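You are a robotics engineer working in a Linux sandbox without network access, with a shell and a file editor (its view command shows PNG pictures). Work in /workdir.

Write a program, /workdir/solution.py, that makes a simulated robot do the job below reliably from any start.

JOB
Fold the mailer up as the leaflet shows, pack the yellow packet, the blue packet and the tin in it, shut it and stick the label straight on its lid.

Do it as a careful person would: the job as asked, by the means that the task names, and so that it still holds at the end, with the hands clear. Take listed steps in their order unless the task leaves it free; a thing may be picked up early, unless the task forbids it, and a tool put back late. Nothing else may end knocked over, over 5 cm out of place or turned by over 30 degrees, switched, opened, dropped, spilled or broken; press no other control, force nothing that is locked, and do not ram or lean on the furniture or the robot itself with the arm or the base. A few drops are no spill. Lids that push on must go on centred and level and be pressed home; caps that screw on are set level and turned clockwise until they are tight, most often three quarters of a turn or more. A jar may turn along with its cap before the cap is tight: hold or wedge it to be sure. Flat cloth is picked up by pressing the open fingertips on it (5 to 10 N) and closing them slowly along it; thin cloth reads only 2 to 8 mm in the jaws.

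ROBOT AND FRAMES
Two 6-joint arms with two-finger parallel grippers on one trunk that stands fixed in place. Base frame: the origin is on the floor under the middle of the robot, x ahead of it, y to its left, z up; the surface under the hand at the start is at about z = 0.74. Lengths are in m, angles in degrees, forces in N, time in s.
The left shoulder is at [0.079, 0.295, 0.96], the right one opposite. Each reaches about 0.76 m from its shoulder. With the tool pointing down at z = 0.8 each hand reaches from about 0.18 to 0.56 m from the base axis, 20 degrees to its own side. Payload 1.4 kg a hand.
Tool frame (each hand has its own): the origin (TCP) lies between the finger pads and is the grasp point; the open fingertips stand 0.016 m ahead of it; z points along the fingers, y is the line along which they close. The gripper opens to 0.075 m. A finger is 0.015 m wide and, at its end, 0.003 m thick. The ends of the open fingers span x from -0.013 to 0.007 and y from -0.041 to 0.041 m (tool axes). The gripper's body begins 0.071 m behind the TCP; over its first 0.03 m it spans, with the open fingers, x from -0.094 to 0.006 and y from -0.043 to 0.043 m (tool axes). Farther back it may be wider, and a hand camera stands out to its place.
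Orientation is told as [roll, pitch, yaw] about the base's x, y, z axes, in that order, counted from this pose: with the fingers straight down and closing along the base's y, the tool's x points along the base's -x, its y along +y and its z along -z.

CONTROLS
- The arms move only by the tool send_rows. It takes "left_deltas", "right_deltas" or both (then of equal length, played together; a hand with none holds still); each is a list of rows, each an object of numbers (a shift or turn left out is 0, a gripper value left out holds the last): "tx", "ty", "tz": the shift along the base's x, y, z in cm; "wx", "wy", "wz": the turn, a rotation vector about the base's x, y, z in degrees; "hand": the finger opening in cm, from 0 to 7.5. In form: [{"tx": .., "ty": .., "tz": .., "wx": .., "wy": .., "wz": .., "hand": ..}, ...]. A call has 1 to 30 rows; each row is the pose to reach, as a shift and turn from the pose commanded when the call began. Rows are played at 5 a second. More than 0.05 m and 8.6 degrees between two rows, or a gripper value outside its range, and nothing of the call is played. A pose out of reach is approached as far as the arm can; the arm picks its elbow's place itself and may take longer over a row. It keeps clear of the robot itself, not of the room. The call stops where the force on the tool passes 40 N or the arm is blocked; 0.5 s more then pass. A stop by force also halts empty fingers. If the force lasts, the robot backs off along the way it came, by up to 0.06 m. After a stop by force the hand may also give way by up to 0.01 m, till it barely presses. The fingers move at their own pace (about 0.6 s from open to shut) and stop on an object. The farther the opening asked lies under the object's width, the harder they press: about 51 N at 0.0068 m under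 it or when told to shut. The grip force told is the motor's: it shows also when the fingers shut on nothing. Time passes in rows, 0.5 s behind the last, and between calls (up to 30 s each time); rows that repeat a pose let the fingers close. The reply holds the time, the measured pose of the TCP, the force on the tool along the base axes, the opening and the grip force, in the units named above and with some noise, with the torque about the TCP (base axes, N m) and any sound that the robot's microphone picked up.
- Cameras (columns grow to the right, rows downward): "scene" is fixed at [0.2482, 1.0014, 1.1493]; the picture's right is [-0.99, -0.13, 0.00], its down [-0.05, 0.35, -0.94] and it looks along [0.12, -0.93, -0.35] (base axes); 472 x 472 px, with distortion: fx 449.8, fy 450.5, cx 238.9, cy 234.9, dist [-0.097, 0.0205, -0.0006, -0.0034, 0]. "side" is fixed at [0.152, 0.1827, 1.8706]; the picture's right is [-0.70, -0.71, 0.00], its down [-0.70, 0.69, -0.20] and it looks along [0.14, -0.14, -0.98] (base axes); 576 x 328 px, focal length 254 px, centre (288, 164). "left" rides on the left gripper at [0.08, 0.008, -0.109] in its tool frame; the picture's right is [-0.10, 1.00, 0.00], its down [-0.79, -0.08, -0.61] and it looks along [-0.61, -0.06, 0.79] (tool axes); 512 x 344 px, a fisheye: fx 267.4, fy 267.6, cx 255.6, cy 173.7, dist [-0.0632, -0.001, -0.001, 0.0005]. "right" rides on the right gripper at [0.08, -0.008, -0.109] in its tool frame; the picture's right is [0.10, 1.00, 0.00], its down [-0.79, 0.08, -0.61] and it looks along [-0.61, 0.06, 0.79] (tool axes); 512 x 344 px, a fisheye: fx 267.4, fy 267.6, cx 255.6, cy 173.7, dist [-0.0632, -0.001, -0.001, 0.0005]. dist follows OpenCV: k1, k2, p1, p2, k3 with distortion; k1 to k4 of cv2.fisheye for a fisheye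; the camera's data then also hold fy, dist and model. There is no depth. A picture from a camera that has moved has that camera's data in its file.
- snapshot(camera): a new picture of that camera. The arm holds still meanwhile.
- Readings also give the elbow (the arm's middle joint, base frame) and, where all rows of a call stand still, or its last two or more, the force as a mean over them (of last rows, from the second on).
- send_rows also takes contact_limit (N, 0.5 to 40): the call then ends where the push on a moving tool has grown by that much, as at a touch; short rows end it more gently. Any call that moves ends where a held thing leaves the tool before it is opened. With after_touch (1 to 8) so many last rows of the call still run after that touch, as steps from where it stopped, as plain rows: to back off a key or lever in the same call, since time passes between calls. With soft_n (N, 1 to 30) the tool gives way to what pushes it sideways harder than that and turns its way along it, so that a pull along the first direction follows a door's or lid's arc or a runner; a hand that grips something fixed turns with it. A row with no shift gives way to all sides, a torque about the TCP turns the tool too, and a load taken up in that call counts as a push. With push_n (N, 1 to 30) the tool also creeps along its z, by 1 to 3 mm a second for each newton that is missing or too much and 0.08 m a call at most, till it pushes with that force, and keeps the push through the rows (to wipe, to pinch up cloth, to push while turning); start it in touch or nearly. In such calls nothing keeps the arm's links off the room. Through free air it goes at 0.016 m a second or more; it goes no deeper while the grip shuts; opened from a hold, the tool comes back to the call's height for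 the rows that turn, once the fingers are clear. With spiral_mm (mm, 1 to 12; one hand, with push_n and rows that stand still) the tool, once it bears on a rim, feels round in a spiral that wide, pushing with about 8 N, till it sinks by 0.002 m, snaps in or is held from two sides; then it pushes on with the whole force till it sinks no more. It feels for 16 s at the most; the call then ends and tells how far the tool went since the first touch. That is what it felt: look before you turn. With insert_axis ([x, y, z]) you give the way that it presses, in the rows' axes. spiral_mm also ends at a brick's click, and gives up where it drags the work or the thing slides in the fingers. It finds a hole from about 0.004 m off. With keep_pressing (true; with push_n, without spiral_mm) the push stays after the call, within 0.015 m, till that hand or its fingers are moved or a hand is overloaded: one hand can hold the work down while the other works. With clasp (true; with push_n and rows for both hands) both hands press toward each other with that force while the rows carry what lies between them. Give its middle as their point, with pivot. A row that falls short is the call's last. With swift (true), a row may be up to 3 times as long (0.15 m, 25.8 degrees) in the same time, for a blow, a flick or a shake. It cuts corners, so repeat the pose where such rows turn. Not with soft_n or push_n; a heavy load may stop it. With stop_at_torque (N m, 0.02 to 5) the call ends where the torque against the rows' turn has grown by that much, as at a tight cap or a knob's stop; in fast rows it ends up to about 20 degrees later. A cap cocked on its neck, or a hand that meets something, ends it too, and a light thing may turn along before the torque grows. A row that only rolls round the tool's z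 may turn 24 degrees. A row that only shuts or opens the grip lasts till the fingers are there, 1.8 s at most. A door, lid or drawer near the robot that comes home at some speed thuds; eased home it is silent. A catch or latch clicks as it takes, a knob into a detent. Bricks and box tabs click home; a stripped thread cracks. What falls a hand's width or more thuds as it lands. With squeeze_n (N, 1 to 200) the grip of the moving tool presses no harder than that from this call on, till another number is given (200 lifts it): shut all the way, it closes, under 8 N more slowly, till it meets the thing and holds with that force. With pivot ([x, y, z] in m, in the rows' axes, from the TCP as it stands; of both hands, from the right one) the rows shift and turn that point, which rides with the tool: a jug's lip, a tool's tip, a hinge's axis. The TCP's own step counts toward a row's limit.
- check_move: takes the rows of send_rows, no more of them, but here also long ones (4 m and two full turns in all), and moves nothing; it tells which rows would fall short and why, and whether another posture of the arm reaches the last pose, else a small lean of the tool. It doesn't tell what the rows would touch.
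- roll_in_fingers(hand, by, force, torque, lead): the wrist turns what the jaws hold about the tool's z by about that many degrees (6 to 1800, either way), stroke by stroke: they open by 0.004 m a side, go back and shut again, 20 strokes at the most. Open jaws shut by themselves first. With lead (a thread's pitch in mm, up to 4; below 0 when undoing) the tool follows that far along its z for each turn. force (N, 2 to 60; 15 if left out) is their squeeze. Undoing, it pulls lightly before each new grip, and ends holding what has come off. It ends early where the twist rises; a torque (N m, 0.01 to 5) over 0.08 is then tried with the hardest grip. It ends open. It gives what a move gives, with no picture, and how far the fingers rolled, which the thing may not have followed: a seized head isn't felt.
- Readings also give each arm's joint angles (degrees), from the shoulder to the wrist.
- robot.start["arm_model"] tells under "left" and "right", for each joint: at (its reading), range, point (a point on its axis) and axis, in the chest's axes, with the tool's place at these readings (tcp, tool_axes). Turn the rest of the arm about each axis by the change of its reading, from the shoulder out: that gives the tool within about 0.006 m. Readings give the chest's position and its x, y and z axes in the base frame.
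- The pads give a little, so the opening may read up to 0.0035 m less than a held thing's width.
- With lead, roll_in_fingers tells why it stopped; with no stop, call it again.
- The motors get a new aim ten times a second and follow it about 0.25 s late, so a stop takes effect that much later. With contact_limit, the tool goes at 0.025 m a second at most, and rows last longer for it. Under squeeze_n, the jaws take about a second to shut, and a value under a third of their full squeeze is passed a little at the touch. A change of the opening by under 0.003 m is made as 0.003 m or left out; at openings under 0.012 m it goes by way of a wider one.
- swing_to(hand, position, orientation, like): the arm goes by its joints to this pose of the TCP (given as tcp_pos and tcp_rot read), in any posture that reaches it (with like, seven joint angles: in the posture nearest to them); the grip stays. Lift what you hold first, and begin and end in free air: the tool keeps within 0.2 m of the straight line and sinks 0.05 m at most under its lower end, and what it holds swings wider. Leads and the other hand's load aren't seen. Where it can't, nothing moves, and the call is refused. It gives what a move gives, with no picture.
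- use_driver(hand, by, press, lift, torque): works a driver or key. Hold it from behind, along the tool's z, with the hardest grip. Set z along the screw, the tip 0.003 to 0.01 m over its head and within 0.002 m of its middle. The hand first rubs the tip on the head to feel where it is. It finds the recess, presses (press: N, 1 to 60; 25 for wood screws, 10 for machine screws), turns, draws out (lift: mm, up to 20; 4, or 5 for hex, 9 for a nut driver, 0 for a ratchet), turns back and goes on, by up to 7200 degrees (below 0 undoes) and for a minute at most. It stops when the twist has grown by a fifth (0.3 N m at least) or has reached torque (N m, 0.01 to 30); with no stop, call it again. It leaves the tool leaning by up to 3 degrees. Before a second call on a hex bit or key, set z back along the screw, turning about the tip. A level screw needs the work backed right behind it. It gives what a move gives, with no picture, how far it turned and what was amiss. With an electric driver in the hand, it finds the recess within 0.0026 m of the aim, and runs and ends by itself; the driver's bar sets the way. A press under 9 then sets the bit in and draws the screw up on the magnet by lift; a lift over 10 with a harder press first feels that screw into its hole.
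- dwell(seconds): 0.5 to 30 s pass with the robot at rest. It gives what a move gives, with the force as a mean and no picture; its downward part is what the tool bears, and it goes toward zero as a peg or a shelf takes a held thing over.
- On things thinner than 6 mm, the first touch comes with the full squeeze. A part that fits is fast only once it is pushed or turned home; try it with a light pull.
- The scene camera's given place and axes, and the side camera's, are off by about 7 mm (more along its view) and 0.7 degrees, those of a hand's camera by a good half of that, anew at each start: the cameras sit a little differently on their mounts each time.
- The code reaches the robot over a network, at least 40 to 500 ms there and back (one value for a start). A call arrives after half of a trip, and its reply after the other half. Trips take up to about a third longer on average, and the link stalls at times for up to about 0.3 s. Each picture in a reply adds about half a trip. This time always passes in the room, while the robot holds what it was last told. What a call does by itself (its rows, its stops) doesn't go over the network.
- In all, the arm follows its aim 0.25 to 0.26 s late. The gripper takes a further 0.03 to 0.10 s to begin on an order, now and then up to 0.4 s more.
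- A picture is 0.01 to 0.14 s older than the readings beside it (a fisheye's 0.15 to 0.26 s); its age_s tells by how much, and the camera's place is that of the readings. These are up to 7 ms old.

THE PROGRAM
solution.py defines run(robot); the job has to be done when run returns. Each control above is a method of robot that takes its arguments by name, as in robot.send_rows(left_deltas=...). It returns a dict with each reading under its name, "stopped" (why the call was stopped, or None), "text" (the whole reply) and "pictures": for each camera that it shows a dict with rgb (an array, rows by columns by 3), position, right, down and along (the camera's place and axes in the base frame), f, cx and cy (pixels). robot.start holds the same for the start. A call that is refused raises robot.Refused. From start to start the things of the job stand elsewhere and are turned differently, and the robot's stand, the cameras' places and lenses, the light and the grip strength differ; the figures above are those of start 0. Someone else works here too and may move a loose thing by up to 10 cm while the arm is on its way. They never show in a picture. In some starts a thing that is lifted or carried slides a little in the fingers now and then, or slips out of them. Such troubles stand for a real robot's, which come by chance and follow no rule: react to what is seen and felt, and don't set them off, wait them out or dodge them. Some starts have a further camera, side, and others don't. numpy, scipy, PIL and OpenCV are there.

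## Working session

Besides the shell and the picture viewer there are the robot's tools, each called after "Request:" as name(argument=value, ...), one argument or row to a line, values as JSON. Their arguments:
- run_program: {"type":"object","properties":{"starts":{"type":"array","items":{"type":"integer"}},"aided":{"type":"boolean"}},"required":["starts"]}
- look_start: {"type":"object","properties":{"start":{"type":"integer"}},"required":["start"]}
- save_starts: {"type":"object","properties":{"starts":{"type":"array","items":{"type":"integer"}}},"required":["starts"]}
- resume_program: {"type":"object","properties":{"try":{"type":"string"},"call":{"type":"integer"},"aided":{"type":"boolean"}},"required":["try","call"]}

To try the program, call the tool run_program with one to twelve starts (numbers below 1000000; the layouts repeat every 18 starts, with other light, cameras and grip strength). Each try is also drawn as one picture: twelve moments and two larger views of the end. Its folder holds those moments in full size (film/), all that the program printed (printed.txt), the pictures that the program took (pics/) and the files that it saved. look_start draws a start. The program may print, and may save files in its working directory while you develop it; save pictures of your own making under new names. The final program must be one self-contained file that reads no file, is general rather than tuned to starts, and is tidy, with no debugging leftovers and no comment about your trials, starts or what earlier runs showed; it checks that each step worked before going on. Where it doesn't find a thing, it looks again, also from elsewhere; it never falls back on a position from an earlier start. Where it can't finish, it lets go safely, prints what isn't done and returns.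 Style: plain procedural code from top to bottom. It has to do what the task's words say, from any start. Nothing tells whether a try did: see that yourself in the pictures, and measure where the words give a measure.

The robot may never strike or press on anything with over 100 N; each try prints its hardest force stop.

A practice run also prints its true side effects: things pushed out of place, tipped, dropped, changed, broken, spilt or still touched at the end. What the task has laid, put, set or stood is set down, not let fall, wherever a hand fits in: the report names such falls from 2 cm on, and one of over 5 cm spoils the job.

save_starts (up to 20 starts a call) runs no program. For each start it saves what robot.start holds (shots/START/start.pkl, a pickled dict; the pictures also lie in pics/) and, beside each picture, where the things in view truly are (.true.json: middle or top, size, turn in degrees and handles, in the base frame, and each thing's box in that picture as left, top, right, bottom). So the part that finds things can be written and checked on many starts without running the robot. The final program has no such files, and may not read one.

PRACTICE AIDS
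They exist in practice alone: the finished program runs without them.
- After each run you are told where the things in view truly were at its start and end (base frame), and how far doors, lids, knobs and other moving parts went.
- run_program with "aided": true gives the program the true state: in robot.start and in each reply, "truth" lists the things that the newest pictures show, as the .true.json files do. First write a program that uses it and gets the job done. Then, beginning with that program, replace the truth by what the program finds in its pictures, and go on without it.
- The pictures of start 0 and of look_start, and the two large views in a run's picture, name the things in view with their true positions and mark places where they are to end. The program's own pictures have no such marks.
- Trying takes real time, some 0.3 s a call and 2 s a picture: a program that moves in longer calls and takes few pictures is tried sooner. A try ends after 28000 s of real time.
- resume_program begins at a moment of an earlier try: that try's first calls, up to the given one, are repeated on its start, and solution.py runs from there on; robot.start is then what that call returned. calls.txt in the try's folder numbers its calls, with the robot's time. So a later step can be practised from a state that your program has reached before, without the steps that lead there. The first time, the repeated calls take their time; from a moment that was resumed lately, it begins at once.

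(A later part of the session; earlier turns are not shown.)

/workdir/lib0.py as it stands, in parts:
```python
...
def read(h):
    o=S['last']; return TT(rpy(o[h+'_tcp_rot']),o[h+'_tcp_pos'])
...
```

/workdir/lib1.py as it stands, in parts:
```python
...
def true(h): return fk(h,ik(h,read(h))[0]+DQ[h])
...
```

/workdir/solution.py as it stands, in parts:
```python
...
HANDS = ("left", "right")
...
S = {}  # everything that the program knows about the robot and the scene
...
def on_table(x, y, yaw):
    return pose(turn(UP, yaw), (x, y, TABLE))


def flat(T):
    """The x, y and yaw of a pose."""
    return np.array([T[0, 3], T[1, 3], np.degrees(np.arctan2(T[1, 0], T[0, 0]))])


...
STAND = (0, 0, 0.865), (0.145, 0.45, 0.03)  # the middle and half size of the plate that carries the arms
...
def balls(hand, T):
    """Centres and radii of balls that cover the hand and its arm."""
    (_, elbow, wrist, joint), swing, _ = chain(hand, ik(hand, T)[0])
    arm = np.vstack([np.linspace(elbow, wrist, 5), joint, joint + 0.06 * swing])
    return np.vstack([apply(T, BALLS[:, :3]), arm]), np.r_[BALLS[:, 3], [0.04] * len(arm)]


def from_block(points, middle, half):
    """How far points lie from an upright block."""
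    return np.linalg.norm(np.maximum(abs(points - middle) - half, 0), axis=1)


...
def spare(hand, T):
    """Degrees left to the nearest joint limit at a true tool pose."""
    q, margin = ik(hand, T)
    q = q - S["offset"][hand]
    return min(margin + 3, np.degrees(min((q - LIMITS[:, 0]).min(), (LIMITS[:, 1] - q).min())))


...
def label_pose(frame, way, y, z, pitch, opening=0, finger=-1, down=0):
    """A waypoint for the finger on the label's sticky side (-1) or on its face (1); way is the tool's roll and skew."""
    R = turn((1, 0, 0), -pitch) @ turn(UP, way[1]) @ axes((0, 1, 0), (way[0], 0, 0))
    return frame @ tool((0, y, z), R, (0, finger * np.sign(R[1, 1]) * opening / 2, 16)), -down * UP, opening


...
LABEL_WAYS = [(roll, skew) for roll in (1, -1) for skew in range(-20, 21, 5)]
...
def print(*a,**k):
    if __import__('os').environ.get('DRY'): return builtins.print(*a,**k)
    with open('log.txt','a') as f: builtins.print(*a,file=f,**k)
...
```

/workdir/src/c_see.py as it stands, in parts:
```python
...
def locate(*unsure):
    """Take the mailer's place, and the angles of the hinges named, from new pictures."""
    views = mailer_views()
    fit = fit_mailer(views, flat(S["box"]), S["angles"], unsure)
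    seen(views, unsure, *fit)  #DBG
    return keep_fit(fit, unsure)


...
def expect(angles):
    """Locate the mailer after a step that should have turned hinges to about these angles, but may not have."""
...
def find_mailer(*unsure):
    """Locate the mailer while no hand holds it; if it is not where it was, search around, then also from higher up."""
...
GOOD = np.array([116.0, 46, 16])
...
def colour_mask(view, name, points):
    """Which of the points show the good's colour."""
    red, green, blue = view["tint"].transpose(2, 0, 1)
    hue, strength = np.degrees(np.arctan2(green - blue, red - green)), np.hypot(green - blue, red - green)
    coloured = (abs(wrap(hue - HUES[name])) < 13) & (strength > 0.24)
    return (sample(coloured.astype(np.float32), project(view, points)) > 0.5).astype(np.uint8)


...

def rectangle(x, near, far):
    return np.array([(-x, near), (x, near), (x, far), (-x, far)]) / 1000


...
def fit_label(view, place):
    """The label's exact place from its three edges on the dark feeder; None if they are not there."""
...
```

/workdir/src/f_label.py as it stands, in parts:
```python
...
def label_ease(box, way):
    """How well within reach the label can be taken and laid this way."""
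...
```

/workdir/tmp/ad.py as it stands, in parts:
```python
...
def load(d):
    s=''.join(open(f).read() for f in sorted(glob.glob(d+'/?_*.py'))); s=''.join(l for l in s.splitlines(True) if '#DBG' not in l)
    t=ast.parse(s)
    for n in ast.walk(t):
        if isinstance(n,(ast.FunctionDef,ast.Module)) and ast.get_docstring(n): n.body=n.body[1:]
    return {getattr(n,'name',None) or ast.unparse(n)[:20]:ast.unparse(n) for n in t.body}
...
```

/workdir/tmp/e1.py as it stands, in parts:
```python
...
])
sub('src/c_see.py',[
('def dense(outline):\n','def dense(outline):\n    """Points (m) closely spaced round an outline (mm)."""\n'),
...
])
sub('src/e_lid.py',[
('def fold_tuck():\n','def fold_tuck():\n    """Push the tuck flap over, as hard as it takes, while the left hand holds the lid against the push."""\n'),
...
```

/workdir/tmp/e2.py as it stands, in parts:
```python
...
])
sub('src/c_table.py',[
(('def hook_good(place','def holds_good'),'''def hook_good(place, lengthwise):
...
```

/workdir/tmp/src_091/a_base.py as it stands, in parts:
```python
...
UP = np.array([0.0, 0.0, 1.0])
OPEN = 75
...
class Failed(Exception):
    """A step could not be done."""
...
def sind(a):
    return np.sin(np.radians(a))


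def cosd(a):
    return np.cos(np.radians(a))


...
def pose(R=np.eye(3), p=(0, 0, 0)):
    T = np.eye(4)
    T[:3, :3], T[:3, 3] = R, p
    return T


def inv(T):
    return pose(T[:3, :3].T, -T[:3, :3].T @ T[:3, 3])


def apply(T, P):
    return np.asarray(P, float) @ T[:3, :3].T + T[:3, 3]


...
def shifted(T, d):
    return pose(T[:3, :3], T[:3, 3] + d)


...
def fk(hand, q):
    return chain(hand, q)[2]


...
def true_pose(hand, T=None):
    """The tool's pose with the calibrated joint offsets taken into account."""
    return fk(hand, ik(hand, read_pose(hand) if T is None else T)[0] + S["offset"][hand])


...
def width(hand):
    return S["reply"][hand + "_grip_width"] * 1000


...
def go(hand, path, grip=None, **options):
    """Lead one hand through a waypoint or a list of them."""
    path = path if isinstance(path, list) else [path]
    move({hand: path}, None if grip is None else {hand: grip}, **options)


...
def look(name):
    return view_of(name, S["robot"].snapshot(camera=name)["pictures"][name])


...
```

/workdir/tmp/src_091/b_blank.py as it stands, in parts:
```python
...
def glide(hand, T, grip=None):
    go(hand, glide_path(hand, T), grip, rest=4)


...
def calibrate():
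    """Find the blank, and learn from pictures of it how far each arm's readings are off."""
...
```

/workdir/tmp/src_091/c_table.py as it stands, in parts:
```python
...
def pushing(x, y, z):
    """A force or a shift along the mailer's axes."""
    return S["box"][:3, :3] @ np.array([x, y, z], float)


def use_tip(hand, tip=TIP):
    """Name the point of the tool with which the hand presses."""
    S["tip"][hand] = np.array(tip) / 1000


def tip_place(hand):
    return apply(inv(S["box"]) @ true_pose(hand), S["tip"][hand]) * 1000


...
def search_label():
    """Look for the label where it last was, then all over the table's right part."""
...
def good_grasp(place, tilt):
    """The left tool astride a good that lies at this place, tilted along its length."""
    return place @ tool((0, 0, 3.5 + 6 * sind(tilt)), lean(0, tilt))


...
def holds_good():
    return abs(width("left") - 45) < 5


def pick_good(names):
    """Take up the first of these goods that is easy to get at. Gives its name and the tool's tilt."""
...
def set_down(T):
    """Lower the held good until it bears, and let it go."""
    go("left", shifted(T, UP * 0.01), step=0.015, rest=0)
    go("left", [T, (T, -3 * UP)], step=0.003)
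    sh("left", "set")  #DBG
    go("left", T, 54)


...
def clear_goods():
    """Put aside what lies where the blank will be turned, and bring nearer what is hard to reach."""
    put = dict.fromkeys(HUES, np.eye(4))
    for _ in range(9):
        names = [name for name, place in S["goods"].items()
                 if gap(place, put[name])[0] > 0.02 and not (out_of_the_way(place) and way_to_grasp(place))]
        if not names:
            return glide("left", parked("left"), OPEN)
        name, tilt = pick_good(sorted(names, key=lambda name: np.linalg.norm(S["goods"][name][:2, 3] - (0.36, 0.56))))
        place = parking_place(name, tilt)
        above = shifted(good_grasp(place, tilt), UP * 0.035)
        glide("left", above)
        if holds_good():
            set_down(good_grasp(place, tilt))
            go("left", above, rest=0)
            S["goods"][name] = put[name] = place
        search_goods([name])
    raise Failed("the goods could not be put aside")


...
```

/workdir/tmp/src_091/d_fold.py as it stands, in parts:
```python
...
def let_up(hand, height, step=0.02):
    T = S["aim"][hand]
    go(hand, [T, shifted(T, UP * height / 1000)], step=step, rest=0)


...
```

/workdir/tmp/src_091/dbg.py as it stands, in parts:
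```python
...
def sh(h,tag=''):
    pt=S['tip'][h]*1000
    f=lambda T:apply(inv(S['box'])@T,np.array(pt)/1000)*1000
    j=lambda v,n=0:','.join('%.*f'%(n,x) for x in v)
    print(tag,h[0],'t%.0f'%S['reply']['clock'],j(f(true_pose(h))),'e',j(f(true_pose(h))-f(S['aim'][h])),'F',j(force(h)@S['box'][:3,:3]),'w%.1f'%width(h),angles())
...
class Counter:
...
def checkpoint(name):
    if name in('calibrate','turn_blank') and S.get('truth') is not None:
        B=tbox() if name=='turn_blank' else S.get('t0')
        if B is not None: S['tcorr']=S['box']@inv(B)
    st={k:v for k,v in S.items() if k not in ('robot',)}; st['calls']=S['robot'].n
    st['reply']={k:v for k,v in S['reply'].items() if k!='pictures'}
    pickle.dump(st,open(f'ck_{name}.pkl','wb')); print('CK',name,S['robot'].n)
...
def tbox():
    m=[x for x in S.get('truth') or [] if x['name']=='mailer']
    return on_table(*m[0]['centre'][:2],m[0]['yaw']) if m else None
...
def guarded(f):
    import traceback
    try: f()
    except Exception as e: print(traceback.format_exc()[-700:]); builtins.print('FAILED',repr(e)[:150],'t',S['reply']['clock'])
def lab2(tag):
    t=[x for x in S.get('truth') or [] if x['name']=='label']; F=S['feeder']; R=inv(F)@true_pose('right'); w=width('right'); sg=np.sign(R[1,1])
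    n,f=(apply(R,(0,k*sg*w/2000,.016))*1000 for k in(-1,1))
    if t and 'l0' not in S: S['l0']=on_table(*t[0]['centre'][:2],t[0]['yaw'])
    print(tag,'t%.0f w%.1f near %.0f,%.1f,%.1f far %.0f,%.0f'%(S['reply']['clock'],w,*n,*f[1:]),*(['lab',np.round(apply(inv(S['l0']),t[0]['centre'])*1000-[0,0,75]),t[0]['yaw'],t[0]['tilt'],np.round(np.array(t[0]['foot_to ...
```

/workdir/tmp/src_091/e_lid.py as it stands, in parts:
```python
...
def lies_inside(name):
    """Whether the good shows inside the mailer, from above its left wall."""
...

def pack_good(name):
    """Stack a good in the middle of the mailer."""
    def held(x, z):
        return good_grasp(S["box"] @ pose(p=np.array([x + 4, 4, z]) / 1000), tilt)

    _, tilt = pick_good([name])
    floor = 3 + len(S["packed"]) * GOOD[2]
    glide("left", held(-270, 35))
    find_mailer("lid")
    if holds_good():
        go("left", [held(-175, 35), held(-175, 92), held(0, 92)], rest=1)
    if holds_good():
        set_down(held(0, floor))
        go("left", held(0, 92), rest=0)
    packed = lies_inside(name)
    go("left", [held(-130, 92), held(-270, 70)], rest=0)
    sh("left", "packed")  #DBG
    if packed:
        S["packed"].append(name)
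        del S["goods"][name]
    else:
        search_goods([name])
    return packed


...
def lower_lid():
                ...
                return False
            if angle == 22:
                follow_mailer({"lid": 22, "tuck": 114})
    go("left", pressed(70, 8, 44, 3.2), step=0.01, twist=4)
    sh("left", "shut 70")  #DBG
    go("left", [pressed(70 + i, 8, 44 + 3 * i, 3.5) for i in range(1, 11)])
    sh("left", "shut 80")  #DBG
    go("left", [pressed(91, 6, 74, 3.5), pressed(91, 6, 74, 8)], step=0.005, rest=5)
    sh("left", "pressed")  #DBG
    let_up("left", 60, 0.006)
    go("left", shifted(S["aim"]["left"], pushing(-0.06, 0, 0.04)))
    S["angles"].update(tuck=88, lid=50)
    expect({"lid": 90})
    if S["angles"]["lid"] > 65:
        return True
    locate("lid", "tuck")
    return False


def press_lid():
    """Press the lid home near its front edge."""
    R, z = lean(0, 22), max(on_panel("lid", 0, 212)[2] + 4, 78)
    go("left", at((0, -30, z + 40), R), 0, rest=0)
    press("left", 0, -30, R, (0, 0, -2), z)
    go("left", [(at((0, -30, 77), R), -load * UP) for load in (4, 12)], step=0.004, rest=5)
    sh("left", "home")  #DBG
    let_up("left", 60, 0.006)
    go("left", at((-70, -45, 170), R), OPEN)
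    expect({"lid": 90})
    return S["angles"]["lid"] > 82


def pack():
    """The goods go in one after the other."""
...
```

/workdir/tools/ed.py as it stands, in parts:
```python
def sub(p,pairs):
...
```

```bash
cd /workdir; for s in 208 250 253 257; do echo == $s; sed -n '/CK lab/,$p' runs/090_start$s/log.txt | grep -v fit_label | cut -c1-100 | sed 's/  */ /g' | head -28; done
```

```text
== 208
CK lab 44
hover t111 w75.0 near -0,-50.5,45.2 far 22,64 lab [ 0. 0. -0.] -102.0 0 [-1. 1.]
TRIAL 0 0
hooked t122 w75.0 near -3,-27.6,9.5 far 45,27 lab [ 1. 6. 13.] -102.0 0 [ 0. 25.]
closing t132 w18.9 near -2,-24.0,11.3 far -6,16 lab [ 1. 6. 18.] -102.0 28 [ 0. 37.]
hover t139 w74.5 near 1,-51.3,45.4 far 21,64 lab [ 0. 0. -0.] -102.0 0 [0. 1.]
TRIAL 6 0
hooked t161 w75.0 near -2,-27.1,9.1 far 46,26 lab [ 1. 6. 13.] -102.0 0 [ 0. 25.]
closing t171 w21.0 near -3,-24.3,10.8 far -4,16 lab [ 1. 6. 18.] -102.0 27 [ 0. 36.]
hover t178 w75.0 near 1,-51.1,45.5 far 22,64 lab [-0. 1. -0.] -102.0 0 [0. 1.]
TRIAL 6 3
hooked t200 w75.0 near -2,-21.9,10.2 far 51,28 lab [ 0. 9. 14.] -102.0 0 [ 0. 28.]
closing t210 w18.9 near -2,-20.6,11.4 far -2,16 lab [ 0. 8. 20.] -102.0 30 [ 0. 39.]
hover t218 w74.5 near -0,-50.6,44.8 far 22,63 lab [-0. 1. -0.] -102.0 0 [0. 1.]
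TRIAL 6 -3
hooked t240 w75.0 near -2,-28.5,9.9 far 44,28 lab [ 1. 6. 12.] -102.0 0 [ 0. 24.]
closing t250 w19.1 near -2,-27.1,11.1 far -9,16 lab [ 1. 7. 13.] -102.0 0 [ 0. 25.]
hover t257 w75.0 near 2,-50.7,45.2 far 22,64 lab [-0. 1. -0.] -102.0 0 [0. 1.]
TRIAL 6 5
hooked t279 w75.0 near -1,-24.8,9.9 far 48,26 lab [ 0. 8. 13.] -102.0 0 [ 0. 26.]
closing t289 w21.3 near -2,-19.0,11.3 far 2,17 lab [-0. 10. 14.] -102.0 0 [ 0. 29.]
hover t296 w74.7 near 0,-50.7,45.2 far 22,64 lab [-0. 1. -0.] -102.0 0 [0. 1.]
TRIAL 12 3
hooked t319 w75.0 near -3,-26.1,9.5 far 47,26 lab [ 1. 7. 13.] -102.0 0 [ 0. 26.]
closing t329 w21.0 near -4,-20.3,11.5 far 0,17 lab [ 0. 17. 14.] -102.0 17 [ 0. 28.]
hover t336 w74.7 near -0,-49.6,45.4 far 23,64 lab [1. 4. 1.] -101.0 2 [-1. 2.]
TRIAL 12 7
hooked t360 w75.0 near -3,-15.9,10.8 far 57,28 lab [ 1. 4. -0.] -101.0 0 [0. 1.]
== 250
CK lab 44
hover t125 w75.1 near 0,-51.0,44.5 far 22,63 lab [-0. -0. -0.] -127.0 0 [-1. 1.]
TRIAL 0 0
hooked t136 w75.1 near -2,-26.9,10.0 far 46,28 lab [ 0. 6. 13.] -127.0 0 [ 0. 26.]
closing t146 w21.1 near -1,-27.8,8.7 far -7,14 lab [ 2. 11. 12.] -127.0 15 [ 0. 25.]
hover t154 w75.1 near 0,-50.8,44.0 far 22,62 lab [ 1. -1. -0.] -127.0 3 [-2. 2.]
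TRIAL 6 0
hooked t178 w74.8 near -0,-26.9,10.3 far 46,28 lab [-0. 5. 16.] -127.0 17 [ 0. 32.]
closing t188 w19.0 near -0,-26.6,10.3 far -8,15 lab [ 1. 17. -0.] -128.0 0 [0. 0.]
hover t196 w75.1 near -0,-50.3,46.0 far 23,64 lab [ 1. 17. -0.] -128.0 0 [0. 0.]
TRIAL 6 3
hooked t220 w75.1 near -1,-7.7,8.6 far 65,26 lab [ 1. 25. 13.] -128.0 0 [ 0. 27.]
closing t229 w21.1 near -1,-6.4,9.0 far 14,14 lab [ 2. 25. 14.] -128.0 0 [ 0. 28.]
hover t238 w75.1 near 2,-52.4,43.7 far 21,62 lab [ 1. 17. -0.] -128.0 0 [0. 1.]
TRIAL 6 -3
hooked t261 w75.1 near -2,-13.9,8.7 far 59,26 lab [ 1. 22. 11.] -128.0 0 [ 0. 22.]
closing t271 w19.0 near -2,-13.6,9.3 far 5,14 lab [ 2. 23. 12.] -128.0 0 [ 0. 24.]
hover t280 w75.1 near 2,-50.3,44.3 far 22,63 lab [ 1. 17. -0.] -128.0 0 [0. 1.]
TRIAL 6 5
hooked t303 w75.1 near -2,-8.0,8.2 far 65,26 lab [ 2. 24. 14.] -128.0 0 [ 0. 27.]
closing t313 w19.0 near -1,-4.6,9.0 far 14,14 lab [ 2. 26. 14.] -128.0 0 [ 0. 28.]
hover t321 w75.1 near 2,-52.7,44.6 far 20,63 lab [ 1. 17. -0.] -128.0 0 [0. 1.]
TRIAL 12 3
hooked t346 w74.8 near -1,-9.9,9.4 far 63,27 lab [ 1. 23. 12.] -128.0 0 [ 0. 25.]
closing t356 w20.7 near -1,-6.5,9.1 far 14,14 lab [ 3. 33. 13.] -127.0 15 [ 0. 26.]
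hover t364 w74.8 near 2,-52.0,44.2 far 21,62 lab [ 1. 13. 1.] -128.0 2 [0. 2.]
TRIAL 12 7
hooked t389 w75.1 near -2,-9.4,10.3 far 64,28 lab [ 1. 22. 14.] -128.0 0 [ 0. 28.]
== 253
CK lab 44
hover t115 w75.1 near 1,-51.8,44.6 far 21,63 lab [ 0. 0. -0.] -124.0 0 [-1. 1.]
TRIAL 0 0
hooked t125 w75.1 near 1,-27.4,11.5 far 45,30 lab [ 1. 6. 13.] -124.0 0 [ 0. 26.]
closing t135 w20.9 near 2,-27.4,11.7 far -7,17 lab [ 1. 6. 13.] -124.0 0 [ 0. 26.]
hover t143 w75.1 near -1,-50.4,47.5 far 22,66 lab [ 0. 0. -0.] -124.0 0 [-1. 1.]
TRIAL 6 0
hooked t165 w75.1 near 1,-26.8,11.9 far 46,30 lab [ 1. 6. 13.] -124.0 0 [ 0. 26.]
closing t175 w20.9 near -0,-28.3,10.4 far -8,15 lab [ 1. 6. 13.] -124.0 0 [ 0. 26.]
hover t183 w75.1 near -0,-51.0,44.0 far 22,62 lab [ 0. 0. -0.] -124.0 0 [-1. 1.]
TRIAL 6 3
hooked t205 w75.1 near 1,-23.5,11.1 far 49,29 lab [ 1. 8. 14.] -124.0 0 [ 0. 28.]
closing t215 w20.9 near 1,-23.9,11.4 far -4,16 lab [ 0. 9. 14.] -124.0 0 [ 0. 28.]
hover t222 w74.8 near -1,-51.0,44.2 far 22,62 lab [ 0. 0. -0.] -124.0 0 [0. 1.]
TRIAL 6 -3
hooked t246 w75.1 near -0,-29.9,11.5 far 43,30 lab [ 0. 5. 12.] -124.0 0 [ 0. 24.]
closing t256 w20.9 near -1,-30.8,10.7 far -11,16 lab [ 0. 5. 12.] -124.0 0 [ 0. 24.]
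hover t263 w75.1 near -0,-50.6,46.0 far 22,64 lab [ 0. 0. -0.] -124.0 0 [0. 1.]
TRIAL 6 5
hooked t286 w75.1 near 1,-21.8,11.1 far 51,29 lab [ 0. 9. 14.] -124.0 0 [ 0. 28.]
closing t295 w20.9 near 2,-22.5,10.3 far -2,15 lab [ 0. 9. 14.] -124.0 0 [ 0. 28.]
hover t303 w75.1 near -2,-50.8,43.4 far 22,61 lab [ 0. 0. -0.] -124.0 0 [0. 1.]
TRIAL 12 3
hooked t327 w75.1 near -2,-23.6,11.4 far 49,30 lab [ 0. 9. 14.] -124.0 0 [ 0. 27.]
closing t336 w20.9 near -1,-24.9,10.5 far -5,15 lab [ 1. 8. 13.] -124.0 0 [ 0. 27.]
hover t344 w75.1 near -1,-50.9,44.1 far 22,62 lab [ 1. 1. -0.] -124.0 0 [0. 1.]
TRIAL 12 7
hooked t368 w74.8 near -2,-21.3,11.7 far 51,29 lab [ 1. 10. 14.] -124.0 0 [ 0. 28.]
== 257
CK lab 47
hover t128 w74.9 near 1,-50.1,45.2 far 23,63 lab [ 0. 0. -0.] -97.0 0 [-1. 1.]
TRIAL 0 0
hooked t139 w74.9 near -3,-29.0,11.2 far 44,29 lab [ 0. 6. 13.] -97.0 0 [ 0. 26.]
closing t149 w21.1 near -2,-28.7,12.0 far -8,17 lab [-1. 11. 13.] -97.0 17 [ 0. 27.]
hover t158 w74.9 near -0,-50.6,45.2 far 22,64 lab [-1. -0. -0.] -97.0 3 [-2. 2.]
TRIAL 6 0
hooked t181 w74.9 near -2,-28.4,13.0 far 44,31 lab [-1. 7. 13.] -97.0 0 [ 0. 26.]
closing t191 w19.1 near -3,-28.0,13.6 far -9,18 lab [-1. 7. 13.] -97.0 0 [ 0. 26.]
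hover t199 w74.9 near 2,-50.3,44.7 far 22,63 lab [-1. -0. -0.] -97.0 0 [0. 1.]
TRIAL 6 3
hooked t222 w74.6 near -3,-24.6,10.6 far 48,29 lab [-1. 8. 14.] -97.0 0 [ 0. 28.]
closing t233 w21.5 near -2,-25.8,12.1 far -5,17 lab [-1. 8. 14.] -97.0 0 [ 0. 27.]
hover t241 w74.6 near 1,-49.4,46.7 far 23,65 lab [-1. -0. -0.] -97.0 0 [0. 1.]
TRIAL 6 -3
hooked t264 w74.9 near -3,-31.0,11.5 far 42,29 lab [-1. 6. 12.] -97.0 0 [ 0. 24.]
closing t275 w18.8 near -2,-30.7,11.7 far -13,16 lab [-1. 6. 12.] -97.0 0 [ 0. 25.]
hover t284 w74.9 near 0,-50.6,44.8 far 22,63 lab [-1. -0. -0.] -97.0 0 [0. 1.]
TRIAL 6 5
hooked t307 w74.9 near -4,-23.5,11.2 far 49,29 lab [-1. 9. 14.] -97.0 0 [ 0. 28.]
closing t317 w21.1 near -3,-24.5,11.7 far -4,17 lab [-1. 9. 14.] -97.0 0 [ 0. 28.]
hover t325 w74.9 near 2,-50.7,44.3 far 22,62 lab [-1. -0. -0.] -97.0 0 [0. 1.]
TRIAL 12 3
hooked t350 w74.9 near -4,-25.4,11.2 far 47,29 lab [-1. 8. 14.] -97.0 0 [ 0. 28.]
closing t360 w20.1 near -2,-25.6,12.0 far -6,17 lab [-1. 8. 14.] -97.0 0 [ 0. 27.]
hover t368 w74.9 near 1,-49.4,45.8 far 23,64 lab [-1. -0. -0.] -97.0 0 [0. 1.]
TRIAL 12 7
hooked t394 w74.9 near -2,-23.0,11.0 far 50,29 lab [-0. 9. 14.] -97.0 67 [ 0. 29.]
```

```bash
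cd /workdir
cat > tmp/lp.py <<'E'
import sys,glob,pickle,json
import numpy as np
src=open('/workdir/solution.py').read(); G={}; exec(src,G); globals().update({k:v for k,v in G.items() if k!='print'})
S.update(offset={h:np.zeros(6) for h in HANDS})
for n in range(18):
    t=[x for f in glob.glob(f'/workdir/shots/{n}/pics/*.true.json') for x in (lambda j: j if isinstance(j,list) else j.get('things',j))(json.load(open(f))) if x['name']=='label']
    if not t: print(n,'none'); continue
    F=on_table(*t[0]['centre'][:2],t[0]['yaw']); F[2,3]=.815
    out=[]
    for pitch,w in ((76,75),(72,48),(68,40),(64,34),(60,30)):
        best=-99
        for way in LABEL_WAYS:
            tk=[label_pose(F,way,*v)[0] for v in ((-51,45,pitch,w),(-51,-13,pitch,w),(-28,10,pitch),(30,110,pitch))]
            stand=min((from_block(c,*STAND)-r).min() for c,r in [balls('right',T) for T in tk])
            e=(min(20,stand*1000-12,*(spare('right',T) for T in tk))-.4*abs(way[1]),round(stand*1000),way)
            best=e if best==-99 or e[0]>best[0] else best
        out.append('%3.0f(%3d,%2d,%3d)'%(best[0],best[1],*best[2]))
    print('%2d'%n,np.round(flat(F),2),*out)
E
python3 tmp/lp.py
```

```text
 0 [   0.35   -0.38 -119.  ]  20( 95, 1,  0)  20( 81, 1,  0)  20( 69, 1,  0)  20( 58, 1,  0)  18( 53, 1, -5)
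 1 [   0.47   -0.42 -124.  ]  20(211, 1,  0)  20(200, 1,  0)  20(188, 1,  0)  20(178, 1,  0)  20(169, 1,  0)
 2 [   0.4    -0.34 -126.  ]  20(145, 1,  0)  20(133, 1,  0)  20(122, 1,  0)  20(112, 1,  0)  20(103, 1,  0)
 3 [  0.47  -0.39 -78.  ]  20(225,-1,  0)  20(213,-1,  0)  20(200,-1,  0)  20(188,-1,  0)  20(177,-1,  0)
 4 [  0.45  -0.41 -76.  ]  20(210,-1,  0)  20(198,-1,  0)  20(185,-1,  0)  20(173,-1,  0)  20(162,-1,  0)
 5 [  0.27  -0.32 -97.  ]  16( 32, 1,  0)  11( 32, 1,-20)   3( 23, 1,-20)  -5( 15, 1,-20) -13(  5, 1,-15)
 6 [  0.51  -0.34 -91.  ]  20(249, 1,  0)  20(238, 1,  0)  20(229, 1,  0)  20(214, 1,  0)  20(200, 1,  0)
 7 [  0.26  -0.34 -97.  ]  15( 27, 1,  0)   7( 19, 1,  0)  -2( 18, 1,-20) -10( 10, 1,-20) -18(  0, 1,-15)
 8 [  0.32  -0.35 -78.  ]  20( 83,-1,  0)  20( 66,-1,  0)  20( 54,-1,  0)  20( 42,-1,  0)  18( 33,-1,  5)
 9 [   0.37   -0.2  -118.  ]  20(120, 1,  0)  20(106, 1,  0)  20( 94, 1,  0)  20( 83, 1,  0)  20( 73, 1,  0)
10 [   0.27   -0.29 -102.  ]  20( 36, 1,  0)  16( 34, 1,-10)  10( 30, 1,-20)   2( 22, 1,-20)  -6( 14, 1,-20)
11 [   0.47   -0.32 -115.  ]  20(212, 1,  0)  20(200, 1,  0)  20(188, 1,  0)  20(177, 1,  0)  20(167, 1,  0)
12 [   0.42   -0.37 -119.  ]  20(162, 1,  0)  20(149, 1,  0)  20(138, 1,  0)  20(127, 1,  0)  20(117, 1,  0)
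13 [   0.4    -0.28 -112.  ]  20(149, 1,  0)  20(136, 1,  0)  20(124, 1,  0)  20(112, 1,  0)  20(102, 1,  0)
14 [   0.44   -0.36 -119.  ]  20(185, 1,  0)  20(173, 1,  0)  20(161, 1,  0)  20(150, 1,  0)  20(141, 1,  0)
15 [   0.57   -0.3  -123.  ]  13(235, 1, 15)  16(236, 1, 10)  18(236, 1,  5)  20(234, 1,  0)  20(240, 1,  0)
16 [   0.42   -0.23 -127.  ]  20(164, 1,  0)  20(152, 1,  0)  20(141, 1,  0)  20(131, 1,  0)  20(122, 1,  0)
17 [   0.53   -0.32 -107.  ]  19(241, 1,  0)  20(247, 1,  0)  20(242, 1,  0)  20(233, 1,  0)  20(224, 1,  0)
```

```bash
cd /workdir; python3 - <<'E'
import sys; sys.path.insert(0,'tools')
from ed import sub
sub('src/c_see.py',[('''def rectangle(x, near, far):''','''def slide_in_fingers(name, tilt):
    """How far (mm) the good in the left hand has slid along its length, if that is more than a little."""
    view = look("left")
    place = fk("left", view["joints"] + S["offset"]["left"]) @ inv(good_grasp(np.eye(4), tilt))
    top = np.array(list(product(range(-130, 131, 2), range(-24, 25, 2), [GOOD[2]])))
    along = top[colour_mask(view, name, apply(place, top[None] / 1000))[0] > 0, 0]
    slide = np.percentile(along, (1, 99)).mean() + 5 if len(along) > 100 else 0
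    print("#DBG slide", name, len(along), slide)
    return slide if abs(slide) > 20 else 0


def rectangle(x, near, far):''')])
sub('src/c_table.py',[('''            set_down(good_grasp(place, tilt))
            go("left", above, rest=0)
''','''            grasp = good_grasp(place @ pose(p=(-slide_in_fingers(name, tilt) / 1000, 0, 0)), tilt)
            go("left", shifted(grasp, UP * 0.035), rest=0)
            set_down(grasp)
            go("left", shifted(grasp, UP * 0.035), rest=0)
''')])
sub('src/e_lid.py',[(('def pack_good(name):','    packed = lies_inside(name)'),'''def pack_good(name):
    """Stack a good in the middle of the mailer; if it slides in the fingers on the way, put it down beside it."""
    def held(x, z):
        return good_grasp(S["box"] @ pose(p=np.array([x + 4, 4, z]) / 1000), tilt)

    _, tilt = pick_good([name])
    floor = 3 + len(S["packed"]) * GOOD[2]
    glide("left", held(-270, 35))
    find_mailer("lid")
    for path in ([held(-175, 35), held(-175, 92), held(0, 92)], [held(0, floor + 12)], []):
        slide = holds_good() and slide_in_fingers(name, tilt)
        if slide or not holds_good():
            break
        if path:
            go("left", path, step=0.025)
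    if slide:
        go("left", [held(tip_place("left")[0], 92), held(-215 - slide, 92)], rest=0)
        set_down(held(-215 - slide, 0))
        S["goods"][name] = S["box"] @ pose(p=(-0.215, 0, 0))
    elif holds_good():
        set_down(held(0, floor))
    go("left", held(tip_place("left")[0] - 4, 92), rest=0)
'''),
('''    sh("left", "pressed")  #DBG
    let_up("left", 60, 0.006)
    go("left", shifted(S["aim"]["left"], pushing(-0.06, 0, 0.04)))
    S["angles"].update(tuck=88, lid=50)
    expect({"lid": 90})
    if S["angles"]["lid"] > 65:
        return True
    locate("lid", "tuck")
    return False
''','''    sh("left", "pressed")  #DBG
    went_down = tip_place("left")[2] < 80
    let_up("left", 60, 0.006)
    go("left", shifted(S["aim"]["left"], pushing(-0.06, 0, 0.04)))
    S["angles"].update(tuck=88, lid=50)
    if went_down:
        expect({"lid": 90})
    if S["angles"]["lid"] > 65:
        return True
    find_mailer("lid", "tuck")
    return False
'''),
('''    sh("left", "home")  #DBG
''','''    sh("left", "home")  #DBG
    went_down = tip_place("left")[2] < 82
'''),
('''    return S["angles"]["lid"] > 82


def pack():''','''    return went_down and S["angles"]["lid"] > 82


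def pack():''')])
E
sed -n '/^def sample/,/^$/p' src/a_base.py; cat tmp/exp_full.py
cat > exp.py <<'E'
def st():
    look('right'); t=[x for x in S.get('truth') or [] if x['name']=='label']; R=inv(S['feeder'])@true_pose('right'); w=width('right'); sg=np.sign(R[1,1])
    n=apply(R,(0,-sg*w/2000,.016))*1000
    if not t: return 'none'
    if 'l0' not in S: S['l0']=on_table(*t[0]['centre'][:2],t[0]['yaw'])
    return 'w%.0f n%.0f,%.0f y%.0f t%d top%.0f'%(w,n[1],n[2],apply(inv(S['l0']),t[0]['centre'])[1]*1000,t[0]['tilt'],t[0]['foot_top_z'][1]*1000-815)
def hover(way):
    use_tip("right"); place=S['feeder']
    go("right", label_pose(place, way, -51, 45, 76, OPEN),rest=4)
    view = look("right"); s=st()
    fits = [fit_label(view, place @ pose(p=(0, y, 0))) for y in (0, 0.015, 0.03)]
    return next((fit for fit in fits if fit is not None), None),s
def trial(way,kind,first,full=False):
    place,s0=hover(way)
    if place is None or apply(inv(S['feeder']),place[:3,3])[1]>.022: raise Failed('slid')
    pitch,w,sq={'A':(76,75,8),'B':(64,38,8),'C':(76,57,8),'D':(76,75,3),'E':(64,38,3)}[kind]
    def near(y, z, opening=w,down=0): return label_pose(place, way, y, z, pitch, opening,-1,down)
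    if not first:
        for y in (30, 0):
            P=lambda z,d=0: label_pose(place, way, y, z, 76, 0, -1, d)
            go("right", P(10), step=0.02, rest=0)
            go("right", [P(0), P(0,6), P(0,6), P(0), P(10)], step=0.004, rest=0)
    arc=lambda a:(-13.7-30*cosd(a)+13/np.tan(np.radians(pitch)),30*sind(a)-13)
    end={76:50,64:42}[pitch]; y,z=arc(end)
    go("right", near(arc(0)[0]-10, 30), step=0.02, rest=0)
    go("right", near(arc(0)[0]-10, -13), step=0.008)
    go("right", [near(*arc(a)) for a in (0,20)], step=0.002)
    go("right", [near(*arc(a)) for a in np.linspace(20,end,4)[1:]], step=0.0015)
    s1=st()
    go("right", [near(y-1.5, z, w-6), near(y-1, z, min(34,w-9)), near(y, z, 20)], step=0.001, rest=4, squeeze_n=sq)
    print('T',kind,s0[-14:],'|',s1,'|',st())
    if full:
        go("right", [near(y+1.5, z+1, opening) for opening in (15, 10, 5, 0)], rest=4, squeeze_n=200)
        print('pinched',st())
        go("right", near(-18, 40, 0), step=0.005, rest=0)
        go("right", [label_pose(place,way,10, 70,70),label_pose(place,way,30, 110,76)], step=0.008, rest=4)
        lab2('off') if look('right') else 0
        return
    go("right", [near(arc(a)[0]-2,arc(a)[1],o) for a,o in ((end,30),(35,max(38,w-25)),(20,w),(5,w))], step=0.002,squeeze_n=200,rest=0)
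    go("right", [near(-55, -8), near(-55, 45)], step=0.008,rest=0)
def trials():
    S['box']=on_table(.43,max(S['feeder'][1,3]+.21,-.06),-82)
    way = max(LABEL_WAYS, key=lambda way: label_ease(S["box"], way))
    glide("right", label_pose(S['feeder'], way, -51, 45, 76, OPEN)[0], OPEN)
    kinds='BDCBEDCBADAE'
    for i,k in enumerate(kinds): trial(way,k,i==0)
    trial(way,'B',False,True)
_run,_start_up=run,start_up
def start_up(robot):
    _start_up(robot); S['truth']=robot.start.get('truth'); S['t0']=tbox()
def body(robot):
    start_up(robot)
    calibrate(); search_label(); checkpoint('lab')
    trials()
def run(robot):
    guarded(lambda:body(Counter(robot)))
E
python3 tools/build.py
```

```text
def sample(image, pixels, outside=0.0):
    return map_coordinates(image, [pixels[..., 1], pixels[..., 0]], order=1, cval=outside)
def stages():
    for _,f in STEPS[4:]: f()
_run,_start_up=run,start_up
def start_up(robot):
    _start_up(robot); S['truth']=robot.start.get('truth'); S['t0']=tbox()
def run(robot):
    guarded(lambda:_run(Counter(robot)))
    builtins.print([l for l in open('log.txt').read().splitlines() if l.startswith(('Stopped','The mailer'))],'t',S['reply']['clock'])
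```

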